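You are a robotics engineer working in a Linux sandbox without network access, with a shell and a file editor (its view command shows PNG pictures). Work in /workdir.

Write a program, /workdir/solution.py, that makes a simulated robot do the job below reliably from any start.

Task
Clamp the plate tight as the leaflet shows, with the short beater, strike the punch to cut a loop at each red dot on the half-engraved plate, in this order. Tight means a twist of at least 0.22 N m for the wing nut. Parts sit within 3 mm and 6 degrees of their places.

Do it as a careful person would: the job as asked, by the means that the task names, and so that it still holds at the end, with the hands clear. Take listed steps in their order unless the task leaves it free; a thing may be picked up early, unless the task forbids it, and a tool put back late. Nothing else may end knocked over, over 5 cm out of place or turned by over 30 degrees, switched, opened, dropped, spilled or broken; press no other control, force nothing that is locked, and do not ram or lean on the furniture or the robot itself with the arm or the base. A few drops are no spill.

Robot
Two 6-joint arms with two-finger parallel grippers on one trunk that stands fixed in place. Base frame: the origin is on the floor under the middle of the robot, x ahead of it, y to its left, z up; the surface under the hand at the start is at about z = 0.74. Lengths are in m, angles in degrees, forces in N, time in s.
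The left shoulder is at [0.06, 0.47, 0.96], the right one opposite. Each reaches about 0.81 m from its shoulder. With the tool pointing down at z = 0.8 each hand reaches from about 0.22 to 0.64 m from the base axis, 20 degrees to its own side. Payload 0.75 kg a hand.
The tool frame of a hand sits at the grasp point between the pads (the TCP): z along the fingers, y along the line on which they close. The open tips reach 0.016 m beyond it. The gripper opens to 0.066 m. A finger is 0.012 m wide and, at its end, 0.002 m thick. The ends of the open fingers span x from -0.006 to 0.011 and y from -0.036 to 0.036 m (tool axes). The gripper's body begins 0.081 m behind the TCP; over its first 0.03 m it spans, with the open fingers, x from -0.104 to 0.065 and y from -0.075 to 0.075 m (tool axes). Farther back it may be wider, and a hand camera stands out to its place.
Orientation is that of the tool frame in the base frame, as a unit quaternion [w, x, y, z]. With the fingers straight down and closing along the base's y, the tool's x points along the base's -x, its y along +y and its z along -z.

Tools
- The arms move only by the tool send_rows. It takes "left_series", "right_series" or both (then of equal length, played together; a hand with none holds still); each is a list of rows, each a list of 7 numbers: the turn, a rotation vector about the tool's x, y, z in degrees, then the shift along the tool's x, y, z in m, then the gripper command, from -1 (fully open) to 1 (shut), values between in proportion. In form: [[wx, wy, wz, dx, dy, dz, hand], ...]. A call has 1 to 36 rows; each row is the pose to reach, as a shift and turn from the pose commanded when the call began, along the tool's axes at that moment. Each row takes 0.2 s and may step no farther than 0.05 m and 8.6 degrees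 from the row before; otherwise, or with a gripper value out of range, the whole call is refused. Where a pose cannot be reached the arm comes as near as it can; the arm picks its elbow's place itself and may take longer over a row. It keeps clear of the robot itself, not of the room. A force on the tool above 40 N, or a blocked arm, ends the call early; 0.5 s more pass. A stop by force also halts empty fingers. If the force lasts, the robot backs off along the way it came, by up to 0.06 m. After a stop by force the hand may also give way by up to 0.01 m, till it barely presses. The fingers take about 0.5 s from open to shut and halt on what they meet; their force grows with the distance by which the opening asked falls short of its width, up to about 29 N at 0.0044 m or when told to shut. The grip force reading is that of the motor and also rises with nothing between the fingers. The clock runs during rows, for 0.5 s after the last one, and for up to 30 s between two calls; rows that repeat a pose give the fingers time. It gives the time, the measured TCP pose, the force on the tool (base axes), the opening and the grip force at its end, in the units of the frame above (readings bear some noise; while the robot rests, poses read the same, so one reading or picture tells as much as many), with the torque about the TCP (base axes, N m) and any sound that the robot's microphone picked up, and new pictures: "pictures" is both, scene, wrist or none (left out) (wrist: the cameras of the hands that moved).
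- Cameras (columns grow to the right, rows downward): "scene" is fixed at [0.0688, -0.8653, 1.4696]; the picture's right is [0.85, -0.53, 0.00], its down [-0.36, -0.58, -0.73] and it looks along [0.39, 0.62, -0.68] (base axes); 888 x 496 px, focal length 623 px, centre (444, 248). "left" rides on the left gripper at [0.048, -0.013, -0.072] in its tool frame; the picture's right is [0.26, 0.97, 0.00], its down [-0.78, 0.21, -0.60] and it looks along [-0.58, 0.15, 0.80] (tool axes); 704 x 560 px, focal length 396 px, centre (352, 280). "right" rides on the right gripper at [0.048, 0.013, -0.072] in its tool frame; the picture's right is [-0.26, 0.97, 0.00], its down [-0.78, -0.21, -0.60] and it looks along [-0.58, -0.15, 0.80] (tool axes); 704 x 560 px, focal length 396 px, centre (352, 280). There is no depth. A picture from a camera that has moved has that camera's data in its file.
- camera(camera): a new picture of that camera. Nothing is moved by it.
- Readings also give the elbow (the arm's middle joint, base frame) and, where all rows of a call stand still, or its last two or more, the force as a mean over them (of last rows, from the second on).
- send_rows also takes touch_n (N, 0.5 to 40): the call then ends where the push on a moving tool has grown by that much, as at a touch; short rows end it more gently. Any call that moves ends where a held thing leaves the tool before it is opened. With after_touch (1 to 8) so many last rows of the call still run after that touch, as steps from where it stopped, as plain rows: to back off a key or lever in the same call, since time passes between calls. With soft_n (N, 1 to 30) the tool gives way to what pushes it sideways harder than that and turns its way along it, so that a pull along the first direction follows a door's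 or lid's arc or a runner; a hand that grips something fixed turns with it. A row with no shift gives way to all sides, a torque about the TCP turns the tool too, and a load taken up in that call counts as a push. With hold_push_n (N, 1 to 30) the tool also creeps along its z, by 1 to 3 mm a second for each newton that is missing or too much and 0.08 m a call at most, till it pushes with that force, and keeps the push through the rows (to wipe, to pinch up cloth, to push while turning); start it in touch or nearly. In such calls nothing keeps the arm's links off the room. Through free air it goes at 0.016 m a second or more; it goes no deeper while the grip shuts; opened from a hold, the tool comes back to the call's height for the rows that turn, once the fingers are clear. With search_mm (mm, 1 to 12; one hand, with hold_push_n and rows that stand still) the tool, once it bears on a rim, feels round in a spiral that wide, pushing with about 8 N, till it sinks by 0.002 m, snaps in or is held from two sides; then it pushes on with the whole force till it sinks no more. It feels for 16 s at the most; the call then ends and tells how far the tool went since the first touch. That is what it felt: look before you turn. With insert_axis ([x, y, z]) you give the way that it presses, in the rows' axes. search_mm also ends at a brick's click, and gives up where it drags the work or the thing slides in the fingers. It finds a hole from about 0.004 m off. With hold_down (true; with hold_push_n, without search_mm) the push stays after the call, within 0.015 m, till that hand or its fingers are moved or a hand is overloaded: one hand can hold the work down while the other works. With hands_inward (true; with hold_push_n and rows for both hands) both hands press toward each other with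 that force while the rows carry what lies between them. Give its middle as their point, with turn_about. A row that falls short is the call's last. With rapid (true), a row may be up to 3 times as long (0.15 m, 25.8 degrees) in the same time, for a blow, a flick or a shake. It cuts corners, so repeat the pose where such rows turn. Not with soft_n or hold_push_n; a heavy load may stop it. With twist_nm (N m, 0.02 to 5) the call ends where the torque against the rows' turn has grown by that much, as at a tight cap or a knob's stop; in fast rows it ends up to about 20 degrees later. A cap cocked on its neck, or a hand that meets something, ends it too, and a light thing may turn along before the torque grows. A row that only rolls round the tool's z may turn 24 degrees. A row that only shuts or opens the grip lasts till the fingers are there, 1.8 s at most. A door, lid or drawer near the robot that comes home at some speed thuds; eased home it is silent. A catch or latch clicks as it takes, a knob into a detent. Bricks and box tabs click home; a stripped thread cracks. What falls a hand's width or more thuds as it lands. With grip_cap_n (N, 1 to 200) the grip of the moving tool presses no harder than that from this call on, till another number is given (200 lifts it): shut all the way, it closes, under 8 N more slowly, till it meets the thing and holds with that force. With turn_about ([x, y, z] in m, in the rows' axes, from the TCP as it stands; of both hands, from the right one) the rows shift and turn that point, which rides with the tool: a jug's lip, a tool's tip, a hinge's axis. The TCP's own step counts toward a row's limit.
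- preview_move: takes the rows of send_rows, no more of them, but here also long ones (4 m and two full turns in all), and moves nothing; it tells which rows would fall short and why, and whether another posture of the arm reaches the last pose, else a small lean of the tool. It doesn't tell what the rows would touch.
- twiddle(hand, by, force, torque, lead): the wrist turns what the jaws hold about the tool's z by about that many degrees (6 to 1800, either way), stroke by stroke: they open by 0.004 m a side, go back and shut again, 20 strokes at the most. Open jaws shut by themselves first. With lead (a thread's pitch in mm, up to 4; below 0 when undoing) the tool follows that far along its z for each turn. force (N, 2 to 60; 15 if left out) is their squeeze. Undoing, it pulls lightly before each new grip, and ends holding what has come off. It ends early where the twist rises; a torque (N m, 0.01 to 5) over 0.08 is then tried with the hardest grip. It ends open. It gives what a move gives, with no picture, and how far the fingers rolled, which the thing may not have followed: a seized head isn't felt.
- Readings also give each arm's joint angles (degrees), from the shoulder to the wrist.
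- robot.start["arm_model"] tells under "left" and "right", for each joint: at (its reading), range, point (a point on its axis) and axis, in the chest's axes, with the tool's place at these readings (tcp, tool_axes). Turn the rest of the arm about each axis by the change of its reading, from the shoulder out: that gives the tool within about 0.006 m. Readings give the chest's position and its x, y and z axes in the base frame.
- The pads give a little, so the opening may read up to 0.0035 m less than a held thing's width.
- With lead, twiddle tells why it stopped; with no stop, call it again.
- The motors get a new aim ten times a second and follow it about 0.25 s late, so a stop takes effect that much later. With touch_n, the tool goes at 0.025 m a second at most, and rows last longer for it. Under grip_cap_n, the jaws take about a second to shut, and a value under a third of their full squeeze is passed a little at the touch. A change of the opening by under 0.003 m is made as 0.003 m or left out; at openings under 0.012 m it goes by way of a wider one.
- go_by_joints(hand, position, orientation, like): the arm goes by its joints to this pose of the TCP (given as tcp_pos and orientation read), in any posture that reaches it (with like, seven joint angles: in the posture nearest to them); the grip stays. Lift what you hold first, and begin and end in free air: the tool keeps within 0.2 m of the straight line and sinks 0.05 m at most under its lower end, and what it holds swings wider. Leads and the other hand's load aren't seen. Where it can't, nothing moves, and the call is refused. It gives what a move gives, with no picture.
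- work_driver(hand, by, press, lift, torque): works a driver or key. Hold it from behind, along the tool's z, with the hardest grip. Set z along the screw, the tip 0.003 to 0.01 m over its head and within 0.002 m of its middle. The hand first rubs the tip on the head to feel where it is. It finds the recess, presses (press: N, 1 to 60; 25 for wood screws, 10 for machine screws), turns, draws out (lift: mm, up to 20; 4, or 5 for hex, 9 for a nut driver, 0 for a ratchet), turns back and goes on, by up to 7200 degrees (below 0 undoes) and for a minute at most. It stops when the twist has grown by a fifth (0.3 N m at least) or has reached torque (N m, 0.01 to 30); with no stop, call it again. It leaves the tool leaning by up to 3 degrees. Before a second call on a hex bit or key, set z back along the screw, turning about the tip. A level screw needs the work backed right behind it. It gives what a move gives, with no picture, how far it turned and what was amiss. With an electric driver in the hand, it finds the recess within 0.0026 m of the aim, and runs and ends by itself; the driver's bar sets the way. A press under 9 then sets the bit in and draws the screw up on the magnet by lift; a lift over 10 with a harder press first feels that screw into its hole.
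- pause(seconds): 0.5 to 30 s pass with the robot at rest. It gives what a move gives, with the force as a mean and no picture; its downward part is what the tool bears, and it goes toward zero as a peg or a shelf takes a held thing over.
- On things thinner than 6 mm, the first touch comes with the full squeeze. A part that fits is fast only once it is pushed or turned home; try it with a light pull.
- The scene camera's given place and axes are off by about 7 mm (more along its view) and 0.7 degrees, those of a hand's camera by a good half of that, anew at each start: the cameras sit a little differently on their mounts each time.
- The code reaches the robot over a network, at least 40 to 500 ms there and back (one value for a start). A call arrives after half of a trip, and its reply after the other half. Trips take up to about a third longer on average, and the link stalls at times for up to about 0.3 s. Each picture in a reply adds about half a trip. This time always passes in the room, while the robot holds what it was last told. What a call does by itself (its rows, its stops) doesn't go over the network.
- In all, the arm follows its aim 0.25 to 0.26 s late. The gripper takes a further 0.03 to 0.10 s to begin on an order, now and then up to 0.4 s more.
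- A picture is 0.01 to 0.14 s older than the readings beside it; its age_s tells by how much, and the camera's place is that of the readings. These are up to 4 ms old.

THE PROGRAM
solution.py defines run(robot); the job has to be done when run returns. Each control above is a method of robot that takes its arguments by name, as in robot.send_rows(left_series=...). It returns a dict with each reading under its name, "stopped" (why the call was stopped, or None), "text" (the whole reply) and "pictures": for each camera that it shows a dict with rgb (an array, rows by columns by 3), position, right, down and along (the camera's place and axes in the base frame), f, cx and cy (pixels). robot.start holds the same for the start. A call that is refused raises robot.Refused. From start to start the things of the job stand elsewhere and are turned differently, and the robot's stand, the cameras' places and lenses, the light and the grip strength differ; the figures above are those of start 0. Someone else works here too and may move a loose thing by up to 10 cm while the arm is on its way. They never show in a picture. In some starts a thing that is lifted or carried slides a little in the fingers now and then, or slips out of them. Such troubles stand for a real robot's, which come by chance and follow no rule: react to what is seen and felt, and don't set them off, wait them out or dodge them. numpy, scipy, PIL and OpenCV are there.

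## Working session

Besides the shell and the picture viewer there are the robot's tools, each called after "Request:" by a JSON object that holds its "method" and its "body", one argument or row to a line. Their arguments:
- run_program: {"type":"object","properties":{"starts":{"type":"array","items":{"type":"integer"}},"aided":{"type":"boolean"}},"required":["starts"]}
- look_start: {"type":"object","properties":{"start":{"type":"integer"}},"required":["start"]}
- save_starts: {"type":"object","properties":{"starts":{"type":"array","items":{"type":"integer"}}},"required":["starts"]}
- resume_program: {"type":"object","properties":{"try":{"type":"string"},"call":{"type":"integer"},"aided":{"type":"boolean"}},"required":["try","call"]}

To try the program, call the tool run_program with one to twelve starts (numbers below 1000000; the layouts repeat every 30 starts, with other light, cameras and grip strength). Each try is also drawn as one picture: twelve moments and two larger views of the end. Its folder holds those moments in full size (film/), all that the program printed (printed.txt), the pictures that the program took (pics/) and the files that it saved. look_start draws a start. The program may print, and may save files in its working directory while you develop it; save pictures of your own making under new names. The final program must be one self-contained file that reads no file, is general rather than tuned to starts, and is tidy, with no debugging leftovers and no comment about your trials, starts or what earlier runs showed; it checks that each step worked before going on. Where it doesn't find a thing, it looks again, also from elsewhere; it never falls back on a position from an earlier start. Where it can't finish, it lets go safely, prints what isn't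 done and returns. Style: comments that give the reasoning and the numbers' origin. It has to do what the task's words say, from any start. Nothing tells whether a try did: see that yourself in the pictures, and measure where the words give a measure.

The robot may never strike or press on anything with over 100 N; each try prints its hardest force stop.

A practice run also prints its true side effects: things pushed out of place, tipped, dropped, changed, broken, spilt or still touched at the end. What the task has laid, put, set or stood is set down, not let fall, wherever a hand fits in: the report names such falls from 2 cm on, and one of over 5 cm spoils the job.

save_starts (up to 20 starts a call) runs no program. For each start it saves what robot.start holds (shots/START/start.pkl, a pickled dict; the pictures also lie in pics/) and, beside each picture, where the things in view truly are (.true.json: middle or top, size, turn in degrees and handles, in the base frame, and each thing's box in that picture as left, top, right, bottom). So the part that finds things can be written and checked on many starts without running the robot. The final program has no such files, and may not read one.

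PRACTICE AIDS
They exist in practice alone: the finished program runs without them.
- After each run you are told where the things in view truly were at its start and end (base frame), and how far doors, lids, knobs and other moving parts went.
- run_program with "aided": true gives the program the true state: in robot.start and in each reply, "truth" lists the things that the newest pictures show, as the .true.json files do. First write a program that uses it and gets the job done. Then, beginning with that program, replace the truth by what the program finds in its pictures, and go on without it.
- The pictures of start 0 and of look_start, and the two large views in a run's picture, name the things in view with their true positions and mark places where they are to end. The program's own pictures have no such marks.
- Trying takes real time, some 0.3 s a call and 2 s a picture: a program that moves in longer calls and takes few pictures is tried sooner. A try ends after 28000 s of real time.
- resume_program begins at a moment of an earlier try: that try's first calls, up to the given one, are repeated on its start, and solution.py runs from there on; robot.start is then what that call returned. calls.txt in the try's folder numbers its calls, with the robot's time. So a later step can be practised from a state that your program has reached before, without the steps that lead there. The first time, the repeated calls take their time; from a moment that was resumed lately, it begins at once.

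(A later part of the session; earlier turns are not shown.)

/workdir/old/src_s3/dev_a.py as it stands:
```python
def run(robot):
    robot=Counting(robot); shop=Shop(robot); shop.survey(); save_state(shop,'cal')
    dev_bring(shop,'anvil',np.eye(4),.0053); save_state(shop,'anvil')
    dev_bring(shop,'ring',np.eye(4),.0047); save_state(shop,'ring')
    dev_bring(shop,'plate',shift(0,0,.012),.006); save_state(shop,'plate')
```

```bash
cd /workdir; cat src/60_plan.py src/65_places.py src/70_shop.py
```

```text
# ----------------------------------------------------------------------------------------------
# Planning. The far side of the block is at the very end of both arms' reach, so the way a part
# is taken decides whether it can be put there; where no grip suits both ends it is set down and
# taken anew.
# ----------------------------------------------------------------------------------------------

def disc(radius):
    return cv2.getStructuringElement(cv2.MORPH_ELLIPSE, (2 * radius + 1, 2 * radius + 1))


class Terrain:
    """The height of all that stands on the table, by the millimetre.

    What is above it can also be reached from straight above, so one test covers the way in too.
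    """
    CORNER, SIZE = np.array([0.1, -0.85]), np.array([900, 1700])

    def __init__(self, things, aim=2):
        """`aim`: mm by which the hand may be off when it is lined up with care; else that is 7."""
        height = np.full(self.SIZE, TABLE, np.float32)
        for shape, T in [(TRUNK, np.eye(4))] + things:
            for solid in shape.solids:
                cells = (apply(T, solid.corners)[:, :2] - self.CORNER) / MM
                low, high = (np.clip(c, 0, self.SIZE).astype(int) for c in (cells.min(0), cells.max(0) + 2))
                x, y = np.mgrid[low[0]:high[0], low[1]:high[1]] * MM + self.CORNER[:, None, None]
                top = solid.roof(T, x, y)
                if shape.hollow:
                    inside = np.hypot(x - T[0, 3], y - T[1, 3]) < shape.hollow[0] * MM
                    top[inside] = T[2, 3] + shape.hollow[1] * MM
                patch = height[low[0]:high[0], low[1]:high[1]]
                np.maximum(patch, top, out=patch)
        self.tight, self.wide = cv2.dilate(height, disc(aim)), cv2.dilate(height, disc(7))

    def gap(self, heights, T, points):
        """For each pose, how far the lowest of these points is above the ground under it."""
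        gaps = []
        for first in range(0, len(T), 500):
            P = apply(T[first:first + 500].astype(np.float32), points.astype(np.float32))
            i, j = (np.clip((P[..., k] - self.CORNER[k]) / MM + 0.5, 0, self.SIZE[k] - 1).astype(int)
                    for k in (0, 1))
            gaps.append((P[..., 2] - heights[i, j]).min(-1))
        return np.concatenate(gaps) if gaps else np.zeros(0)


FINGER_SKIN = cover(FINGER, 5 * MM)
BODY_SKIN = np.concatenate([cover(solid, 14 * MM) for solid in HAND_BODY])


def finger_points(*openings):
    return np.concatenate([apply(T, FINGER_SKIN) for opening in openings for T in both_fingers(opening)])


def pose_costs(side, T, terrain, openings, lift=0.04):
    """How awkward each tool pose is: about 0 with room all round, infinite if it cannot be had."""
    flat = T.reshape(-1, 4, 4)
    costs = np.full(len(flat), np.inf)
    # At full stretch a degree of shoulder or elbow is worth under a millimetre, which `posture` makes up for.
    spare = np.array([0, -1.3, 4, 0, 0, 0])
    room = joint_room(ik(side, flat) + spare)
    k = np.flatnonzero(room > 1.5)
    room = np.minimum(room[k], joint_room(ik(side, shift(lift * EZ) @ flat[k]) + spare) + 1)
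    k, room = k[room > 1.5], room[room > 1.5]
    fingers = finger_points(*openings)
    corners = np.concatenate([solid.corners for solid in HAND_BODY])
    for heights, points, least in ((terrain.tight, corners, 2), (terrain.tight, fingers, 0.4),
                                   (terrain.wide, BODY_SKIN, 2)):
        gap = terrain.gap(heights, flat[k], points)
        k, room, gap = (a[gap > least * MM] for a in (k, room, gap))
    costs[k] = (2 * np.exp(-room / 7) + np.exp(-gap / (6 * MM))
                + 0.8 * (terrain.gap(terrain.wide, flat[k], fingers) < 0))
    return costs.reshape(T.shape[:-2])


def pinch(point, yaw, pitch, depth):
    """Tool pose that has `point` (mm) between the pads, `depth` mm beyond the TCP."""
    return shift(np.array(point) * MM) @ pointing(yaw, pitch) @ shift(-PAD_X, 0, -depth * MM)


def settling(shape, lean=0, rest=np.eye(4)):
    """A part that is put down leaning about x rocks on its lowest edge into a rest: both poses."""
    put, settled = resting(shape, turn(0, lean) @ rest), resting(shape, rest)
    edge = shape.corners[apply(put, shape.corners)[:, 2] < 0.1 * MM].mean(0)
    return put, shift(apply(put - settled, edge[None])[0] * [1, 1, 0]) @ settled


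class Kind:
    """How a sort of part is handled.

    `grips`: (tool pose in the part's frame, cost); `width`: what the fingers span in them;
    `alike`: turns that leave it looking the same; `rests`: the ways to put it on the table;
    `play`: mm and degrees by which it may sit off the grip, along and about the tool's axes.
    """

    def __init__(self, name, shape, mass, width, grips, alike, rests=None, play=((3, 1, 3), (2, 6, 2))):
        self.name, self.shape, self.mass, self.width = name, shape, mass, width * MM
        self.grips, self.grip_costs = (np.array(column) for column in zip(*grips))
        self.alike, self.rests = np.reshape(alike, (-1, 4, 4)), rests or [settling(shape)]
        self.play, self.held_shape = play, shape
        self.wide = min(self.width + 14 * MM, MAX_OPENING)      # opening on the way to it
        self.loose = self.width + 5 * MM                        # opening that lets it go
        self.exact = True

    def rough(self, pose):
        """Grips for a part that no hand can take squarely: the open fingers straddle it askew,
        and turn it as they shut. That is good enough to bring it nearer."""
        foot = shift(*apply(pose, self.shape.middle[None])[0, :2], apply(pose, self.shape.corners)[:, 2].min())
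        lying = inv(foot) @ pose
        closing = (lying @ self.alike[:, None] @ self.grips[::3])[..., :3, 1].reshape(-1, 3)
        grips = []
        for yaw in range(0, 360, 6):
            askew = np.degrees(np.arccos(min(abs(closing[:, :2] @ polar(1, yaw + 90)).max(), 1)))
            grips += [(inv(lying) @ pinch((*polar(along, yaw), z), yaw, p, 15),
                       steep(p) + (askew / 45) ** 2 + (along / 12) ** 2 + (z - 5) / 3)
                      for p in PITCHES[4:] for along in (0, -5, -10) for z in (5, 6.5)]
        rough = Kind(self.name, self.shape, self.mass, 8, grips, np.eye(4), [(lying, lying)])
        rough.wide, rough.loose, rough.exact = MAX_OPENING, MAX_OPENING, False
        return rough


ROUND = turn(2, np.arange(0, 360, 7.5))
HALF_TURN = turn(2, [0, 180])
PITCHES = (-40, -30, -20, -10, 0, 10, 20, 30, 38, 44, 48, 52, 56, 60)


def steep(pitch):
    """A steep hand is the stiffest. Tipped backward, its camera looks straight down and misses the foot."""
    return (pitch / 55) ** 2 + max(-pitch, 0) / 25


KINDS = {kind.name: kind for kind in (
    Kind("anvil", ANVIL, 0.28, 50, [(pinch((0, 0, z), 0, p, 10), steep(p) + (z - 13) / 4)
                                    for p in PITCHES for z in (13, 14.5, 16)], ROUND),
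    Kind("ring", RING, 0.1, 17.5, [(pinch((0, 63.2, 12.5), yaw, p, 11), 3 * steep(p))
                                   for p in PITCHES[1:8] for yaw in (0, 180)], ROUND),
    Kind("plate", PLATE, 0.35, 4, [(turn(2, a) @ shift(0, 82 * MM, 20 * MM) @ turn(0, -lean) @ pinch((0, 0, 0), yaw, p, 8),
                                    3 * steep(p) + abs(lean - 12) / 15)
                                   for a in range(0, 360, 6) for p in (-20, 0, 20) for yaw in (0, 180)
                                   for lean in (4, 12)], np.eye(4),
         play=((0.7, 0.7, 0.05), (0.1, 0.1, 1))),   # only a short arc of its rim is seen in the hand
    Kind("post", POST, 0.08, 18, [(pinch((0, 0, z), 0, p, d), steep(p) + (z - 27) / 20 + (d - 6) / 12)
                                  for p in PITCHES for z, d in ((27, 6), (33, 9), (36, 12))], ROUND),
    Kind("strap", STRAP, 0.05, 18, [(pinch((x, 0, z), 0, p, 11), steep(p) + (x / 25) ** 2 + (z - 7) / 5)
                                    for p in PITCHES for x in (-26, -18, -9, 0, 9, 18) for z in (7, 8.5)], HALF_TURN),
    Kind("nut", NUT, 0.03, 41, [(pinch((0, 0, 18), 90, p, d), (d - 7) / 8)
                                for p in range(-115, 116, 5) for d in (7, 13, 15)], HALF_TURN,
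         [settling(NUT, a) for a in (0, 20, -20, 28, -28)] + 2 * [settling(NUT, 0, turn(0, 110))]),
)}


class Station:
    """A place where a part is taken or put: for each arm and grip, the best way to hold it there."""

    def __init__(self, kind, poses, terrain, openings, slack=None):
        """`poses`: the part's poses that will do; `slack`: what each costs beyond the rest."""
        self.poses = (np.reshape(poses, (-1, 1, 4, 4)) @ kind.alike).reshape(-1, 4, 4)
        tools = self.poses[None] @ kind.grips[:, None]
        costs = np.array([pose_costs(side, tools, terrain, openings) for side in SIDES])
        costs += 0.5 * (angle_between(tools[..., :3, 2], -EZ) / 55) ** 2
        if slack is not None:
            costs += np.repeat(slack, len(kind.alike))
        self.choice, self.costs = costs.argmin(-1), costs.min(-1)
        self.least = (self.costs + kind.grip_costs).min()
        self.settle = None                      # on the table: how the part moves once it is let go


class Move:
    """One arm takes a part at one pose and puts it at another, in one grip."""

    def __init__(self, kind, first, second):
        costs = first.costs + second.costs + kind.grip_costs
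        best = np.unravel_index(np.argmin(costs), costs.shape)
        self.cost, self.side, self.grip = costs[best], SIDES[best[0]], kind.grips[best[1]]
        self.start, self.end = first.poses[first.choice[best]], second.poses[second.choice[best]]
        self.kind, self.settle = kind, second.settle


def parking_stations(kind, terrain, block, rng):
    """Random free patches of the table, each as a place to put a part and a place to take it from."""
    room = int(kind.shape.radius / MM) + 16     # a finger still fits beside its neighbours
    patch = disc(room) > 0
    for _ in range(20000):
        spot = rng.uniform((worktop(block)[0, 0] + room * MM, -0.48), (0.6, 0.45))
        if rng.random() < 0.4:
            spot[1] = rng.normal(0, 0.12)       # both arms reach the middle
        i, j = ((spot - terrain.CORNER) / MM).astype(int)
        heights = terrain.tight[i - room:i + room + 1, j - room:j + room + 1]
        if heights.shape == patch.shape and heights[patch].max() < TABLE + MM:
            site = shift(*spot, TABLE) @ turn(2, rng.uniform(0, 360))
            put, settled = site @ np.array(kind.rests[rng.integers(len(kind.rests))])
            station = Station(kind, put, terrain, (kind.width, kind.loose))
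            station.settle, station.settled = settled @ inv(put), settled
            if np.isfinite(station.least):
                yield station


REGRASP = 2.5                                   # cost of setting a part down on the way


def plan_move(kind, start, goal, terrain, block, rng):
    """The first move of the cheapest chain that brings a part from one station to another."""
    best = Move(kind, start, goal)
    cost, stops = best.cost, []
    for put in parking_stations(kind, terrain, block, rng):
        if cost < start.least + goal.least + REGRASP + 0.03 * len(stops) or len(stops) >= 250:
            break
        put.again = Station(kind, put.settled, terrain, (kind.width, kind.wide))
        put.reach, put.rest = Move(kind, start, put), Move(kind, put.again, goal).cost + REGRASP
        chains = [(put, put.rest)]
        for other in stops:
            chains += [(a, (a.again.costs + b.costs + kind.grip_costs).min() + REGRASP + b.rest)
                       for a, b in ((put, other), (other, put))]
        for first, rest in chains:
            if first.reach.cost + rest < cost:
                best, cost = first.reach, first.reach.cost + rest
        stops.append(put)
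    best.total, best.searched = cost, len(stops)
    return best if np.isfinite(cost) else None


def plan_fetch(kind, pose, terrain, with_part, block, rng):
    """A move in a rough grip that brings a part to a patch where the right or left hand has it easy."""
    kind = kind.rough(pose)
    start = Station(kind, pose, with_part, (kind.wide,))
    if not np.isfinite(start.least):
        return None
    # Only the best few grips are tried at the patches.
    keep = np.argsort((start.costs + kind.grip_costs).min(0))[:12]
    kind.grips, kind.grip_costs = kind.grips[keep], kind.grip_costs[keep]
    start = Station(kind, pose, with_part, (kind.wide,))
    moves = []
    for put in itertools.islice(parking_stations(kind, terrain, block, rng), 80):
        move = Move(kind, start, put)
        reach = np.linalg.norm((pos(move.end) - SHOULDER[move.side])[:2])
        move.cost += (3 * np.linalg.norm(pos(move.end) - pos(pose)) + 20 * max(reach - 0.5, 0)
                      + abs(heading((move.end @ inv(pose))[:3, 0])) / 200)
        moves.append(move)
    best = min(moves, key=lambda move: move.cost, default=None)
    return best if best and np.isfinite(best.cost) else None


# ----------------------------------------------------------------------------------------------
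# The clamp as the leaflet shows it, in the block's frame and in the leaflet's order. Of three
# like parts the far one comes first, while the hand can still lean over the near places.
# ----------------------------------------------------------------------------------------------

class Place:
    """Where a part belongs. `entry`: how many mm over that it meets the rim or stud that guides it;
    nothing guides the plate."""

    def __init__(self, name, station, radius, height, entry):
        self.name, self.entry = name, entry * MM
        self.pose = turn(2, station) @ shift(radius * MM, 0, height * MM)
        self.thing = None

    def choices(self):
        """The poses in which the part may be brought, and what each costs."""
        if self.name == "nut":
            return self.pose @ turn(2, np.arange(0, 180, 7.5)), None
        if self.name == "post":
            # The far one is reached only with the stud between the fingers and the hand close over
            # the plate's rim. Half way in it is guided enough to be let go.
            rises, spins = np.repeat([0, 2.5, 5], 3), np.tile([0, 2.5, 5], 3)
            return self.pose @ shift(0, 0, rises * MM) @ turn(2, spins), rises / 8
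        return self.pose, None

    def met_by(self, pose):
        """Whether a part at this pose is in place, by two thirds of the 3 mm and 6 degrees allowed."""
        off = inv(self.pose) @ pose
        period = {"plate": 360, "strap": 180}.get(self.name)
        slanted = min(angle_between(off[:3, 2], [EZ, -EZ]))
        dbg("met", self.name, pos(off) * 1e3, slanted, heading(off[:3, 0]))
        if self.name == "nut":                  # it hangs loosely on its stud as yet
            return np.linalg.norm(pos(off)) < 4 * MM and slanted < 10
        # Heights are seen less well from above; a part that rests on a rim is at least 4.7 mm too high.
        return (np.linalg.norm(pos(off)[:2]) < 2.2 * MM and pos(off)[2] < 3 * MM and slanted < 4
                and not (period and abs(wrap(heading(off[:3, 0]), period)) > 4))


STRAP_TOP, NUT_LOOSE = 52, 59.3                 # mm; a nut slides down its stud that far by itself


def leaflet_places():
    return ([Place("anvil", 0, 0, 0, 5.3), Place("ring", 0, 0, 0, 4.7), Place("plate", 0, 0, 12, 0)]
            + [Place("post", a, SOCKET_CIRCLE, 0, SOCKET_HEIGHT) for a in STATIONS]
            + [Place("strap", a, STUD_CIRCLE, 40, STUD_HEIGHT - 40) for a in STATIONS]
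            + [Place("nut", a, STUD_CIRCLE, NUT_LOOSE + 1, STUD_HEIGHT - NUT_LOOSE - 1) for a in STATIONS])


# ----------------------------------------------------------------------------------------------
# The workplace: what stands where, and safe ways between postures
# ----------------------------------------------------------------------------------------------

PARKED = np.array([0, -25, 115, 0, 80, 0.0])    # folded back, high over the arm's own side
# Swing of the hand from the way it reaches, pitch, lean and distance of the views of the block.
CALIBRATION_VIEWS = [(-20, -5, 0, 0.4), (-58, 5, 10, 0.29), (68, -10, -20, 0.25), (-12, 15, -10, 0.21),
                     (-95, -15, 15, 0.23)]
# Middles of the views of the table (y towards the arm's own side); they overlap by half.
SWEEP = [(0.66, 0.14), (0.68, 0.33), (0.62, 0.52), (0.42, 0.54), (0.42, 0.38), (0.4, 0.2)]


class Thing:
    def __init__(self, name, shape, pose):
        self.name, self.shape, self.pose = name, shape, pose
        self.placed = False

    @property
    def middle(self):
        return apply(self.pose, self.shape.middle[None])[0]


class Shop:
    def __init__(self, robot):
        self.arms = {side: Arm(robot, side) for side in SIDES}
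        self.calibration = Calibration(self.arms)
        self.things = []
        self.in_the_way = []                    # the parts of an arm that waits over the block
        self.rng = np.random.default_rng(0)

    @property
    def block(self):
        return self.calibration.block

    def standing(self, *without):
        block = [] if self.block is None else [(BLOCK, self.block)]
        return block + [(t.shape, t.pose) for t in self.things if t not in without]

    def terrain(self, *without):
        return Terrain(self.standing(*without) + self.in_the_way)

    def solids(self, near, *without, block=True):
        """What may hide something near a point from a hand camera."""
        return [(solid, T) for shape, T in self.standing(*without)[not block:] for solid in shape.solids
                if np.linalg.norm(apply(T, shape.middle[None])[0] - near) < shape.radius + 0.25]

    def park(self, arm):
        if abs(arm.q - PARKED).max() > 5:
            self.travel(arm, PARKED)

    def travel(self, arm, goal, terrain=None, load=np.zeros((0, 3)), margin=0.02):
        """Goes up, across and down to a posture, no higher than is needed to clear everything.

        `load`: points of what the hand holds, in the tool frame.
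        """
        for other in self.arms.values():
            if other is not arm and not other.busy and abs(goal - PARKED).max() > 5:
                self.park(other)
        terrain = terrain or self.terrain()
        skin = np.r_[BODY_SKIN, finger_points(arm.opening)[::5], load]
        start, end = arm.tool, fk(arm.side, goal)
        best, best_gap = None, -np.inf
        for height in TABLE + np.array([0, 0.08, 0.11, 0.14, 0.17, 0.21, 0.26, 0.32]):
            up, down = (shift(max(height - T[2, 3], 0) * EZ) @ T for T in (start, end))
            first = arm.line(start, up, 0.04) if height > start[2, 3] else [arm.q]
            last = [goal]
            for k in range(int(np.ceil((down[2, 3] - end[2, 3]) / 0.04))):
                last.insert(0, posture(arm.side, shift(min(0.04 * k + 0.04, height - end[2, 3]) * EZ) @ end, last[0]))
            across = fk(arm.side, np.linspace(first[-1], last[0], 40))
            gap = terrain.gap(terrain.wide, across, skin).min()
            if gap > best_gap:
                best, best_gap = first + last, gap
            if gap > margin:
                break
        if best_gap < 0:
            raise Failed("there is no clear way for the arm")
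        arm.follow(best, 0.03 if len(load) else 0.044)

    # -- looking about --

    def peek(self, arm, target, distance, swing=0.0, pitch=-15, lean=0.0):
        """A view of a point from some distance, with the hand swung round by so many degrees."""
        outward = unit((target - SHOULDER[arm.side]) * [1, 1, 0])
        T = viewpoint(arm, target, distance, heading(outward) + swing, pitch, lean)
        terrain = self.terrain()
        skin = np.r_[BODY_SKIN, finger_points(MAX_OPENING)[::5]]
        # What is too far for a view from above is looked at more and more from the side.
        for tip in range(0, 70, 3):
            tipped = about(target, twist(np.r_[0, 0, 0, np.radians(tip) * np.cross(outward, EZ)])) @ T
            if joint_room(ik(arm.side, tipped)) > 3 and terrain.gap(terrain.wide, tipped[None], skin)[0] > 0.03:
                self.travel(arm, ik(arm.side, tipped), terrain)
                return [arm.look()]
        return []

    def calibrate(self, arm):
        """Looks at the block from postures that differ in every joint, till five views agree."""
        views, sighted, side = [], 0, np.sign(-SHOULDER[arm.side][1])
        for k, (swing, pitch, lean, distance) in enumerate(2 * CALIBRATION_VIEWS):
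            known = self.block is not None
            target = pos(self.block) if known else np.array([0.47, 0, BLOCK_TOP])
            for view in self.peek(arm, target, distance + 0.01 * k, side * (swing + 4 * k), pitch, side * lean):
                views.append(view)
                fit = spot_block(view, target if known else None)
                if fit:
                    self.calibration.add(view, fit)
                    sighted += 1
            if sighted >= 5 or (sighted == 4 and k >= 4):
                break
        if sighted < 3:
            raise Failed(f"the {arm.side} camera does not find the block")
        mount = spot_fingers(views)
        if mount:
            self.calibration.mounts[arm.side] = mount
            self.calibration.solve()
        return views

    def sweep(self, arm, swing=0.0):
        """Views that cover an arm's half of the table; shut fingers hide less of them."""
        arm.open_to(0)
        side = np.sign(SHOULDER[arm.side][1])
        return [view for x, y in SWEEP for view in self.peek(arm, np.array([x, side * y, TABLE]), 0.34, swing)]

    def nearest_arm(self, point):
        return self.arms["left" if point[1] > 0 else "right"]

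    def find(self, name, count, views, near=None):
        """Poses of things not yet known. Doubtful ones get a closer look, missing ones a wider search."""
        for attempt in range(6):
            close = near is not None and attempt < 3
            area = worktop(self.block)
            if close:
                area = np.clip([near[:2] - 0.16, near[:2] + 0.16], *area)
            fits = search(views, name, self.standing(), count, area)
            doubtful = [fit for fit in fits if fit.match < (0.48 if attempt else 0.6)]
            dbg("find", name, attempt, [round(f.match, 2) for f in fits])
            if len(fits) == count and not doubtful:
                return [fit.pose for fit in fits]
            swing = (70, -70, 0)[attempt % 3]
            for fit in doubtful:
                views += self.peek(self.nearest_arm(pos(fit.pose)), pos(fit.pose), 0.2, swing, 0)
            if close:
                views += self.peek(self.nearest_arm(near), near, 0.33, swing)
            elif len(fits) < count or attempt % 2:
                for arm in self.arms.values():
                    views += self.sweep(arm, swing)
        raise Failed(f"a {name} was not found")

    def survey(self):
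        """Calibrates both arms and finds everything on the table."""
        for arm in self.arms.values():
            arm.sync(PARKED)
        views = []
        for arm in reversed(self.arms.values()):
            own = self.calibrate(arm)
            own += self.sweep(arm)
            arm.table_colour = table_colour(own, self.block)
            views += own
        for view in views:
            view.locate()
        leaflet = spot_leaflet(views, self.block)
        if leaflet is not None:
            self.things.append(Thing("leaflet", LEAFLET, leaflet))
        for name, look in LOOKS.items():
            self.things += [Thing(name, look.shape, T) for T in self.find(name, look.count, views)]
            if name == "stand":
                self.things.append(Thing("punch", PUNCH, self.things[-1].pose @ shift(0, 0, PUNCH_IN_STAND)))

    def find_again(self, thing):
        """Looks for a thing that was moved or has slipped away, first round where it was."""
        near, arm = thing.middle, self.nearest_arm(thing.middle)
        self.things.remove(thing)
        arm.open_to(0)
        thing.pose = self.find(thing.name, 1, self.peek(arm, near, 0.33), near)[0]
        self.things.append(thing)
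```

```bash
cd /workdir; cat src/75_handle.py src/78_build.py; cat src/dev_a.py src/dev_b.py
```

```text
# ----------------------------------------------------------------------------------------------
# Taking and putting. The hand's camera sees both the part and its place, so what is corrected
# is the gap between the two, in which the arm's own errors cancel.
# ----------------------------------------------------------------------------------------------

def imagined(arm, tool, opening):
    """The view that a hand's camera would have from a tool pose; only its geometry is of use."""
    view = copy.copy(arm.view)
    view.tool, view.camera, view.opening = tool, tool @ arm.mount, opening
    return view


def lookout(shop, arm, thing, tool, terrain):
    """A posture a little back from and over a tool pose, with a good view of a thing."""
    best, best_score = None, -np.inf
    opening, load = (arm.opening, arm.hold.load) if arm.hold else (MAX_OPENING, np.zeros((0, 3)))
    skin = np.r_[BODY_SKIN, finger_points(opening), load]
    others, top = shop.solids(thing.middle, thing), apply(thing.pose, thing.shape.corners)[:, 2].max()
    # A hand that lies nearly level with its camera underneath has to bow to see the table.
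    for bow in (0, 25, 45):
        for back, up in itertools.product((0, 0.025, 0.05, 0.08), (0.02, 0.04, 0.07, 0.1, 0.13)):
            q = posture(arm.side, shift(up * EZ) @ tool @ shift(0, 0, -back) @ turn(1, bow), ik(arm.side, tool))
            T = fk(arm.side, q)
            # The hand stays above the thing's top, in case it has been moved under it.
            if terrain.gap(terrain.wide, T[None], skin)[0] > 4 * MM and apply(T, skin)[:, 2].min() > top + 3 * MM:
                view = imagined(arm, T, opening)
                points = apply(thing.pose, outline(view, thing.shape, thing.pose, 12)[0])
                score = (view.inside(view.project(points), 15) & ~view.hidden(points, others)).mean() - 2 * (back + up)
                if score > best_score:
                    best, best_score = q, score
        if best_score > 0.4:
            break
    if best is None:
        raise Failed(f"there is no room to look at the {thing.name}")
    return best


def refit(shop, views, thing, stray=6, reaches=(22, 14, 8, 5, 3, 3)):
    """Fits a thing that stands on a level top to new views of it."""
    spin = 0.01 if thing.name in ("anvil", "ring", "post", "stand", "punch") else stray
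    lean = 3 if thing.name == "punch" else 0.5  # it has that much play in its stand
    return fit_shape(views, thing.shape, thing.pose, freedom([stray, stray, 1.5], [lean, lean, spin]),
                     reaches, shop.solids(thing.middle, thing))


class Hold:
    """A thing in a hand. `grip` is the tool's pose in the thing's frame."""

    def __init__(self, shop, arm, thing, kind, grip):
        self.shop, self.arm, self.thing, self.kind, self.grip = shop, arm, thing, kind, grip
        self.skin = np.concatenate([cover(solid, 8 * MM) for solid in thing.shape.solids])

    @property
    def pose(self):
        return self.arm.tool @ inv(self.grip)

    @property
    def load(self):
        """Points of the thing in the tool's frame."""
        return apply(inv(self.grip), self.skin)

    def check(self):
        if self.arm.opening < self.kind.width * 0.6 - 2 * MM:
            raise Lost(f"the {self.thing.name} is not in the hand")

    def measure(self, view):
        """Sees how the thing sits in the fingers: it can slide along the pads and pivot between them."""
        self.check()
        guess = view.tool @ inv(self.grip)
        # The fit turns the thing about its own origin, so the pivot between the pads is moved there.
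        A = np.eye(6)
        A[:3, 3:] = np.cross(np.eye(3), pos(view.tool) - pos(guess)).T * -1
        prior = freedom(*self.kind.play, view.tool)
        fits = []
        for pivot, slide in [(0, 0)] + [(a, 0) for a in (-4, 4, -8, 8, -12, 12, -17, 17, -22, 22)] + [(0, 5), (0, 10)]:
            start = view.tool @ shift(slide * MM * EZ) @ turn(1, pivot) @ inv(self.grip)
            fits.append(fit_shape([view], self.kind.held_shape, start, A.T @ prior @ A, (24, 16, 10, 6, 4, 3, 3)))
            if fits[-1].match > 0.65:
                break
        # Only a clearly better fit is believed over the one that stays near the last grip.
        fit = max(fits, key=lambda fit: fit.match + 0.15 * (fit is fits[0]))
        if fit.match > 0.45:
            self.grip = inv(fit.pose) @ view.tool
        return fit

    def carry(self, pose):
        """Takes the thing to a pose in free air."""
        goal = posture(self.arm.side, pose @ self.grip, self.arm.q, pos(inv(self.grip)))
        self.shop.travel(self.arm, goal, self.shop.terrain(self.thing), self.load)
        self.check()

    def line_up(self, pose, height, tolerance=0.6 * MM):
        return self.arm.line_up(pose @ self.grip, height, pos(inv(self.grip)), tolerance)

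    def above(self, pose):
        """How far the thing is over a pose, where the fingers hold it."""
        return self.arm.tool[2, 3] - (pose @ self.grip)[2, 3]

    def release(self, rise=0.04):
        arm = self.arm
        self.thing.pose = self.pose
        arm.load = 0.0
        arm.relax()
        arm.set_grip(self.kind.loose)
        arm.hold = None
        arm.rise(rise)


def take(shop, thing, move, lift=0.03, views=()):
    """Takes a thing as planned, after a last look at it. If that upsets the plan, it gives None."""
    arm, kind, terrain = shop.arms[move.side], move.kind, shop.terrain()
    tool = move.start @ move.grip
    arm.open_to(MAX_OPENING)
    shop.travel(arm, lookout(shop, arm, thing, tool, terrain), terrain)
    view = arm.look()
    fit = refit(shop, [view, *views], thing)
    dbg("take", thing, view, fit)
    if fit.match < 0.45:
        raise Lost(f"the {thing.name} is not where it was")
    change = fit.pose @ inv(thing.pose)
    thing.pose = change @ move.start
    if np.linalg.norm(pos(change @ tool) - pos(tool)) > 7 * MM or abs(heading(change[:3, 0])) > 8:
        return None
    tool = change @ tool
    above = shift(0.03 * EZ) @ tool
    arm.open_to(kind.wide)
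    hover = arm.dipped(posture(arm.side, tool, arm.q), -7 * MM)
    arm.follow(arm.line(arm.tool, above) + arm.line(above, fk(arm.side, hover)), 0.012)
    arm.descend(arm.line_up(tool, 7 * MM, tolerance=1.2 * MM))
    dbg("at", untwist(arm.tool @ inv(tool))[3:] * 57, (pos(arm.tool) - pos(tool)) * 1e3)
    arm.set_grip(0)
    arm.hold = Hold(shop, arm, thing, kind, inv(thing.pose) @ arm.tool)
    dbg("width", arm.opening)
    arm.hold.check()
    arm.load = kind.mass
    arm.rise(lift, 0.01)
    arm.hold.check()
    return arm.hold


def set_down(hold, move):
    """Puts a thing on the table."""
    arm, thing = hold.arm, hold.thing
    hold.carry(shift(0.02 * EZ) @ move.end)
    if hold.kind.exact:
        view = arm.look()
        fit = hold.measure(view)
        dbg("held", hold.thing, view, fit)
    arm.descend(hold.line_up(move.end, 8 * MM, 3 * MM), 2.5 * MM)
    dbg("down", hold.above(move.end) * 1e3)
    hold.release()
    thing.pose = shift((pos(thing.pose) - pos(move.end)) * [1, 1, 0]) @ move.settle @ move.end
    if not hold.kind.exact:
        hold.shop.find_again(thing)


def align(hold, goal, entry):
    """Brings a thing just over its place (block frame) by sight. Gives that place as this arm sees it,
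    and the posture in which the thing enters it."""
    shop, arm, thing = hold.shop, hold.arm, hold.thing
    site, spread = shop.block, inv(freedom([2.5] * 3, [0.5] * 3))
    hold.carry(shift((entry + 0.03) * EZ) @ site @ goal)
    for k in range(4):
        view = arm.look()
        held = hold.measure(view)
        others = shop.solids(hold.pose[:3, 3], thing, block=False) + [(s, hold.pose) for s in thing.shape.solids]
        fit = fit_shape([view], BLOCK_CLOSE, site, inv(spread), (12, 8, 5, 3, 3), others)
        if fit.match > 0.45:
            site, spread = fit.pose, inv(fit.information)
        spread = spread + inv(freedom([0.4] * 3, [0.1] * 3))
        before = arm.q
        landing = hold.line_up(shift(max(entry - MM, 0) * EZ) @ site @ goal, (7 if entry else 11) * MM)
        dbg("align", thing, view, held, fit, pos(inv(shop.block) @ site) * 1e3, pos(inv(hold.grip)) * 1e3)
        if k and abs(arm.q - before).max() < 0.6:
            break
    return site @ goal, landing


def press_to(hold, seat, depth):
    """Pushes a thing down till it is no more than `depth` over its seat, feeling round if it catches."""
    for radius in (1.5, 2.5, 3.5, 4.5):
        dbg("press", hold.above(seat) * 1e3, depth * 1e3, hold.arm.force, (pos(hold.pose) - pos(seat))[:2] * 1e3)
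        if hold.above(seat) < depth:
            return True
        hold.arm.stir(radius * MM)
    return hold.above(seat) < depth


def insert(hold, goal, entry):
    """Puts a thing into its place; `entry` is the height over that at which it could catch on a rim."""
    arm = hold.arm
    for attempt in range(4):
        seat, landing = align(hold, goal, entry)
        # 5 mm of overtravel press with 5 to 15 N, depending on the arm's reach.
        arm.descend(landing, np.clip(entry, 2.5 * MM, 5 * MM))
        entered = not entry or press_to(hold, seat, max(entry - 2.8 * MM, 2.2 * MM))
        while entry and entered and hold.above(seat) > 1.2 * MM:
            before = hold.above(seat)
            down = min(before + 3 * MM, 8 * MM)
            arm.drive(arm.q, arm.line(arm.tool, shift(0, 0, -down) @ arm.tool, 0.004), 0.003)
            entered = press_to(hold, seat, max(before - 2 * MM, 2.8 * MM))
            if before < 3.5 * MM:
                break
        if entered:
            dbg("seat", hold.above(seat) * 1e3, arm.force)
            return hold.release()
        arm.rise(entry + 0.01 - hold.above(seat), 0.006)
    raise Failed(f"the {hold.thing.name} does not go into its place")


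def inspect(shop, arm, thing, play):
    """Sees how a thing sits on the block, by fitting both to the same views; gives its pose there.

    `play`: mm by which its place lets it stray sideways.
    """
    arm.open_to(MAX_OPENING)
    pose, seen = thing.pose, 0
    prior = freedom([play, play, 3], [3, 3, 5 if LOOKS[thing.name].period else 0.01])
    for swing in (None, 0, 60, -60):
        for view in [arm.look()] if swing is None else shop.peek(arm, thing.middle, 0.2, swing, 10):
            site = fit_shape([view], BLOCK_CLOSE, shop.block, freedom([2] * 3, [0.4] * 3), (10, 7, 5, 3, 3),
                             shop.solids(thing.middle, block=False))
            error = site.pose @ inv(shop.block) if site.match > 0.4 else np.eye(4)
            fit = fit_shape([view], thing.shape, error @ pose, prior, (14, 9, 6, 4, 3, 3), shop.solids(thing.middle, thing))
            spread = np.sqrt(np.diag(inv(fit.information)))
            dbg("inspect", thing, view, fit, site, spread * ([1e3] * 3 + [57] * 3))
            if fit.match > 0.45:
                pose, prior, seen = inv(error) @ fit.pose, fit.information, seen + 1
                if spread[:3].max() < 1.1 * MM and spread[5] < np.radians(2):
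                    thing.pose = pose
                    return inv(shop.block) @ pose
    if seen < 2:
        raise Lost(f"the {thing.name} is not seen in its place")
    thing.pose = pose
    return inv(shop.block) @ pose


# ----------------------------------------------------------------------------------------------
# Putting the clamp together
# ----------------------------------------------------------------------------------------------

def recover(shop, trouble):
    """After a stop or a slip: gets the hands free and clear."""
    note("trouble:", trouble)
    dbg("TROUBLE", trouble)
    for arm in shop.arms.values():
        if arm.hold:
            arm.hold.thing.pose = arm.hold.pose
            arm.hold, arm.load = None, 0.0
            arm.rise(0.03)


def start_station(shop, thing, terrain):
    kind = KINDS[thing.name]
    return Station(kind, thing.pose, terrain, (kind.width, kind.wide))


def fetch(shop, thing):
    """Brings a part that is too far or too cramped for a square grip to an easier spot."""
    move = plan_fetch(KINDS[thing.name], thing.pose, shop.terrain(thing), shop.terrain(), shop.block, shop.rng)
    if move is None:
        return False
    dbg("fetch", thing, move.side, move.cost, pos(move.start), pos(move.end))
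    hold = take(shop, thing, move)
    if hold:
        set_down(hold, move)
    return True


def fetch_early(shop, places):
    """Fetches the parts that the finished clamp would shut off, while the block is still bare."""
    clamp = [(KINDS[place.name].shape, shop.block @ place.pose) for place in places]
    for thing in [t for t in shop.things if t.name in ("post", "strap", "nut")]:
        for attempt in range(3):
            if start_station(shop, thing, Terrain(shop.standing(thing) + clamp)).least < 3:
                break
            try:
                if not fetch(shop, thing):
                    break
            except (Lost, Stopped) as trouble:
                recover(shop, trouble)
                shop.find_again(thing)


def goal_station(shop, place, thing):
    kind, (poses, slack) = KINDS[place.name], place.choices()
    for aim in (1, 0):                          # parts are put by sight, and may brush a stud if need be
        goal = Station(kind, shop.block @ poses, Terrain(shop.standing(thing), aim), (kind.width, kind.loose), slack)
        if np.isfinite(goal.least):
            return goal
    raise Failed(f"no hand reaches the place of a {place.name}")


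def fit_part(shop, place):
    """Brings a part into its place and sees that it sits there."""
    kind = KINDS[place.name]
    spare = [t for t in shop.things if t.name == place.name and not t.placed]
    goal = goal_station(shop, place, spare[0])
    starts = [start_station(shop, t, shop.terrain(t)) for t in spare]
    thing = spare[np.argmin([min(Move(kind, start, goal).cost, start.least + 10) for start in starts])]
    for attempt in range(14):
        try:
            terrain = shop.terrain(thing)
            start = start_station(shop, thing, terrain)
            move = np.isfinite(start.least) and plan_move(kind, start, goal_station(shop, place, thing), terrain, shop.block, shop.rng)
            if not move:
                if not fetch(shop, thing):
                    raise Failed(f"no hand can take a {thing.name}")
                continue
            dbg("plan", thing, move.side, move.settle is None, move.cost, move.total, move.searched,
                int(angle_between((move.start @ move.grip)[:3, 2], -EZ)), int(angle_between((move.end @ move.grip)[:3, 2], -EZ)))
            hold = take(shop, thing, move)
            if hold and move.settle is not None:
                set_down(hold, move)
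            elif hold:
                end = inv(shop.block) @ move.end
                insert(hold, end, place.entry + place.pose[2, 3] - end[2, 3])
                thing.pose = shift(0, 0, place.pose[2, 3] - end[2, 3]) @ move.end
                if place.met_by(inspect(shop, hold.arm, thing, 0.8 if place.entry else 3)):
                    place.thing, thing.placed = thing, True
                    return
        except (Lost, Stopped) as trouble:
            recover(shop, trouble)
            shop.find_again(thing)
    raise Failed(f"a {place.name} does not stay in its place")
def run(robot):
    robot=Counting(robot); shop=Shop(robot); shop.survey(); save_state(shop,'cal')
    places=leaflet_places(); fetch_early(shop,places)
    for k,p in enumerate(places):
        fit_part(shop,p); save_state(shop,'p%d'%k)
def run(robot):
    robot=Counting(robot); shop=load_state(robot,'/workdir/runs/031_start1/state_p9.pkl')
    places=dev_places(shop)
    for k,p in enumerate(places):
        if p.thing is None: fit_part(shop,p); save_state(shop,'p%d'%k)
```

```bash
cd /workdir; cat src/80_screw.py; cat log.sh; cat tmp/z8.py; cat tmp/rv.py; cat tmp/p4.py
```

```text
# ----------------------------------------------------------------------------------------------
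# Turning the wing nuts. No hand can stand upright over the far stud, so none is turned in a
# grip: the half-open fingers are set down between the wings and rolled like a fork, which drives
# the nut even from a slant, as a universal joint does.
# ----------------------------------------------------------------------------------------------

FORK_OPENING, FORK_HEIGHT = 27 * MM, 13.5 * MM  # clear of the hub, and well within the wings' span
RUN_DOWN = 2130                                 # degrees from where a nut hangs to where it meets the strap
STIFFNESS = 0.014                               # N m for each degree beyond that, at the most
# Readings of the twist. Up to 0.2 N m of it is friction in the wrist and between fork and wings,
# and a slanted fork passes on 0.8 of the rest or more; so TIGHT leaves the nut 0.28 N m at least.
SNUG, TIGHT = 0.3, 0.55
# Of a stroke's 224 degrees the first 44 take up the slack, so it ends as it began, half a turn on.
STROKE = 112
ROLL = np.array([0, 0, 0, 0, 0, 1.0])


class Fork:
    """Works one nut. `turned` counts the degrees that it may have gone at the most; `borne` is the
    highest twist read on it so far."""

    def __init__(self, shop, nut):
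        self.shop, self.nut, self.turned, self.borne = shop, nut, 0.0, 0.0
        self.stud = pos(nut.pose)[:2]
        terrain, ways = shop.terrain(), []
        for side, slant in itertools.product(SIDES, range(0, 46, 2)):
            self.axes = pointing(heading(pos(nut.pose) - SHOULDER[side]), slant)
            room = joint_room(ik(side, shift(0, 0, [0, 0.04]) @ self.pose(0))).min()
            if room > 2 and terrain.gap(terrain.wide, self.pose(np.arange(-125, 126, 10)), BODY_SKIN).min() > 0:
                ways.append((slant / 25 + np.exp(-room / 8), side, slant, self.axes))
        if not ways:
            raise Failed("no hand reaches a nut to turn it")
        _, side, slant, self.axes = min(ways)
        self.arm = shop.arms[side]
        # So high that the lower finger tip passes 7 mm over the wings.
        self.lift = NUT.corners[:, 2].max() - FORK_HEIGHT + FORK_OPENING / 2 * np.sin(np.radians(slant)) + 7 * MM
        dbg("fork", side, slant)

    @property
    def foot(self):
        return self.shop.block[2, 3] + np.interp(self.turned, [0, RUN_DOWN], [NUT_LOOSE, STRAP_TOP]) * MM

    def pose(self, roll):
        return shift(*self.stud, self.foot + FORK_HEIGHT) @ self.axes @ turn(2, roll) @ shift(0, 0, -TIP)

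    def miss(self):
        return pos((self.arm.tool - self.pose(0)) @ shift(TIP * EZ))

    def roll_to(self, roll, **options):
        goal = self.arm.aim + ROLL * (roll - self.arm.aim[5])
        for _ in range(4):
            # The robot takes a nut that both fingers press on for a held thing, and stops as they part.
            with contextlib.suppress(Lost):
                return self.arm.ease([goal], 0.055, hold=0, **options)

    def sight(self):
        """Sees where the nut is for this arm and how its wings stand; gives its height over the strap."""
        shop, arm, nut = self.shop, self.arm, self.nut
        terrain, others = shop.terrain(), shop.solids(nut.middle, nut)
        guess = shift(*pos(nut.pose)[:2], self.foot) @ turn(2, heading(nut.pose[:3, 0]))
        arm.open_to(MAX_OPENING)
        for roll in (0, -60, 60):
            shop.travel(arm, lookout(shop, arm, nut, self.pose(roll), terrain), terrain)
            view = arm.look()
            fit = max((fit_shape([view], NUT, guess @ turn(2, a), freedom([2.5] * 3, [1, 1, 15]),
                                 (22, 14, 8, 5, 3, 3), others) for a in range(0, 180, 30)), key=lambda fit: fit.match)
            dbg("see", nut, view, fit, pos(inv(shop.block) @ fit.pose) * 1e3, heading(fit.pose[:3, 0]))
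            if fit.match > 0.5:
                self.stud = pos(fit.pose)[:2]
                nut.pose = shift(pos(guess)) @ turn(2, heading(fit.pose[:3, 0]))
                return fit.pose[2, 3] - shop.block[2, 3] - STRAP_TOP * MM
        raise Failed("a nut is not seen on its stud")

    def enter(self):
        """Comes down midway between the wings."""
        arm, rolls = self.arm, np.arange(-125, 55, 3.0)
        self.sight()
        roll = rolls[np.argmin(abs(self.pose(rolls)[:, :3, 1] @ self.nut.pose[:3, 0]))]
        arm.open_to(FORK_OPENING)
        self.shop.travel(arm, arm.dipped(ik(arm.side, self.pose(roll)), -self.lift), margin=0)
        arm.descend(arm.line_up(self.pose(roll), self.lift, TIP * EZ, MM), speed=0.008)
        self.down, self.level = arm.aim * (1 - ROLL), self.foot

    def swing_back(self):
        """Lifts out, rolls back and comes down again, as much lower as the nut has gone."""
        arm = self.arm
        if -arm.twist > SNUG / 2:
            self.roll_to(STROKE - 15)
        down = arm.dipped(self.down, self.level - self.foot)
        ups = [arm.dipped(down, -k * self.lift) for k in (0, 0.3, 0.65, 1, 1)]
        arm.ease([q + ROLL * (STROKE - 15) for q in ups] + [q - ROLL * STROKE for q in ups[::-1]], 0.055)

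    def stroke(self, twist):
        """Rolls to the stroke's end, or till the reading has reached `twist`; tells whether it has."""
        arm, start = self.arm, self.arm.aim[5]
        if self.turned + STROKE - start < RUN_DOWN:
            self.roll_to(STROKE, twist_nm=TIGHT)
        log = []
        while arm.aim[5] < STROKE - 1 and -arm.twist < twist:
            # A nut that already bears a twist gives that at once when the slack is taken up.
            step = (twist - max(abs(arm.twist), self.borne)) / STIFFNESS
            self.roll_to(min(arm.aim[5] + max(step, 6), STROKE))
            self.borne = max(self.borne, -arm.twist)
            log.append(-arm.twist)
        self.turned += max(arm.q[5] - start - (2 * STROKE - 180), 0)
        dbg("stroke", int(self.turned), int(start), int(arm.q[5]), self.miss() * 1e3, np.array(log))
        return -arm.twist >= twist

    def leave(self):
        self.roll_to(self.arm.q[5] - 20)
        with contextlib.suppress(Lost):
            self.arm.rise(self.lift + 0.01)

    def tighten(self, twist):
        """Turns the nut till it lies on the strap and takes this twist."""
        inside = False
        for _ in range(30):
            try:
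                if not inside:
                    self.enter()
                # Fingers that stay high have come down on a wing.
                inside = self.miss()[2] < 8 * MM
                if not inside:
                    dbg("high", self.miss() * 1e3)
                    self.arm.rise(self.lift)
                elif not self.stroke(twist):
                    self.swing_back()
                else:
                    self.leave()
                    inside = False
                    # Seen from close by, a nut looks up to 2.5 mm higher than it is.
                    if self.turned > RUN_DOWN - 200 and self.sight() < 4 * MM:
                        return
            except (Stopped, Lost) as trouble:
                note("trouble:", trouble)
                dbg("TROUBLE", trouble)
                self.leave()
                inside = False
        raise Failed("a nut does not get tight")


def tighten_clamp(shop, nuts):
    """All nuts are run down before any is tightened, so that the plate is not tipped."""
    forks = [Fork(shop, nut) for nut in nuts]
    for fork in forks[:-1]:
        fork.tighten(SNUG)
    for fork in forks[::-1]:
        fork.tighten(TIGHT)
#!/bin/bash
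# log.sh [runprefix] : condensed log
d=$(ls -d /workdir/runs/${1}* | tail -1); cat $d/log.txt | sed 's/np.float64//g; s/  */ /g; s/\[ /[/g' | cut -c1-${W:-160}
import cv2,glob,numpy as np,sys,json
r=sys.argv[1]; x,y=int(sys.argv[2]),int(sys.argv[3])
fs=sorted(glob.glob(glob.glob('/workdir/runs/%s_*'%r)[0]+'/pics/*right.png'),key=lambda f:int(f.split('/')[-1].split('_')[0]))
ims=[]
for k in sys.argv[4:]:
    im=cv2.imread(fs[int(k)]); ims.append(cv2.resize(im[max(y-70,0):y+70,max(x-70,0):x+70],None,fx=3.2,fy=3.2,interpolation=cv2.INTER_CUBIC))
cv2.imwrite('/workdir/tmp/a.png',np.vstack([np.hstack(ims[:len(ims)//2]),np.hstack(ims[len(ims)//2:])]))
from sol import *
import glob,json,sys,os
def run_dir(r): 
    r=str(r); return glob.glob('/workdir/runs/%03d_start'%int(r.split(':')[0])+(r.split(':')[1] if ':' in r else '*'))[0]
def state(r,name): return load_state(None,run_dir(r)+'/state_%s.pkl'%name)
def pics(r): return sorted(f[:-5] for f in glob.glob(run_dir(r)+'/pics/*.json') if 'scene' not in f and 'true' not in f)
def pic_view(shop,f,opening=.066):
    j=json.load(open(f+'.json')); side=f.split('_')[-1]; a=shop.arms[side]
    C=shift(j['position']); C[:3,:3]=Rotation.from_matrix(np.array([j[k] for k in('right','down','along')]).T).as_matrix()
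    a.motors=ik(side,C@inv(a.nominal_mount)); a.opening=opening; j['rgb']=cv2.imread(f+'.png')[:,:,::-1]
    return View(a,j)
from sol import *
import sys,time
L=pickle.load(open('layouts.pkl','rb'))
SH={n:s for n,s in NAMES.values()}
def finished(k):
    B=L[k]['block']; P=L[k]['parts']; shop=Shop.__new__(Shop); shop.in_the_way=[]
    shop.calibration=SimpleNamespace(block=B); shop.arms={s:SimpleNamespace(side=s) for s in SIDES}
    shop.things=[Thing(m,SH[m],U) for m,U in P if m in('stand','punch','beater','leaflet')]
    for pl in leaflet_places(): shop.things.append(Thing(pl.name,SH[pl.name],B@pl.pose@shift(0,0,-.008*(pl.name=='nut'))))
    return shop
if __name__=='__main__':
  for k in map(int,sys.argv[1:]):
    shop=finished(k); B=shop.block; t0=time.time()
    g=lambda n:[t for t in shop.things if t.name==n][0]
    dots=apply(B,np.array([[*polar(52,a),21] for a in DOT_ANGLES])*MM)
    try: a,b=plan_strikes(shop,g('punch'),g('beater'),dots)
    except Failed as e: print(k,e); continue
    Ta=shift(dots[1])@a.end@a.grip; Tb=shift(dots[1]+PUNCH_LENGTH*EZ)@b.end@FACE@b.grip
    print(k,'%.1fs'%(time.time()-t0),a.side[0],'c%.1f'%a.cost,'t%d y%d z%d'%(angle_between(Ta[:3,2],-EZ),heading(Ta[:3,2]),a.grip[2,3]*1e3),ik(a.side,Ta).astype(int),ik(a.side,a.start@a.grip).astype(int),'| c%.1f t%d y%d'%(b.cost,angle_between(Tb[:3,2],-EZ),heading(b.end[:3,0])),ik(b.side,Tb).astype(int),'f%d'%[Fork(shop,t) for t in shop.things if t.name=='nut'][0].lift.__mul__(1e3))
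```

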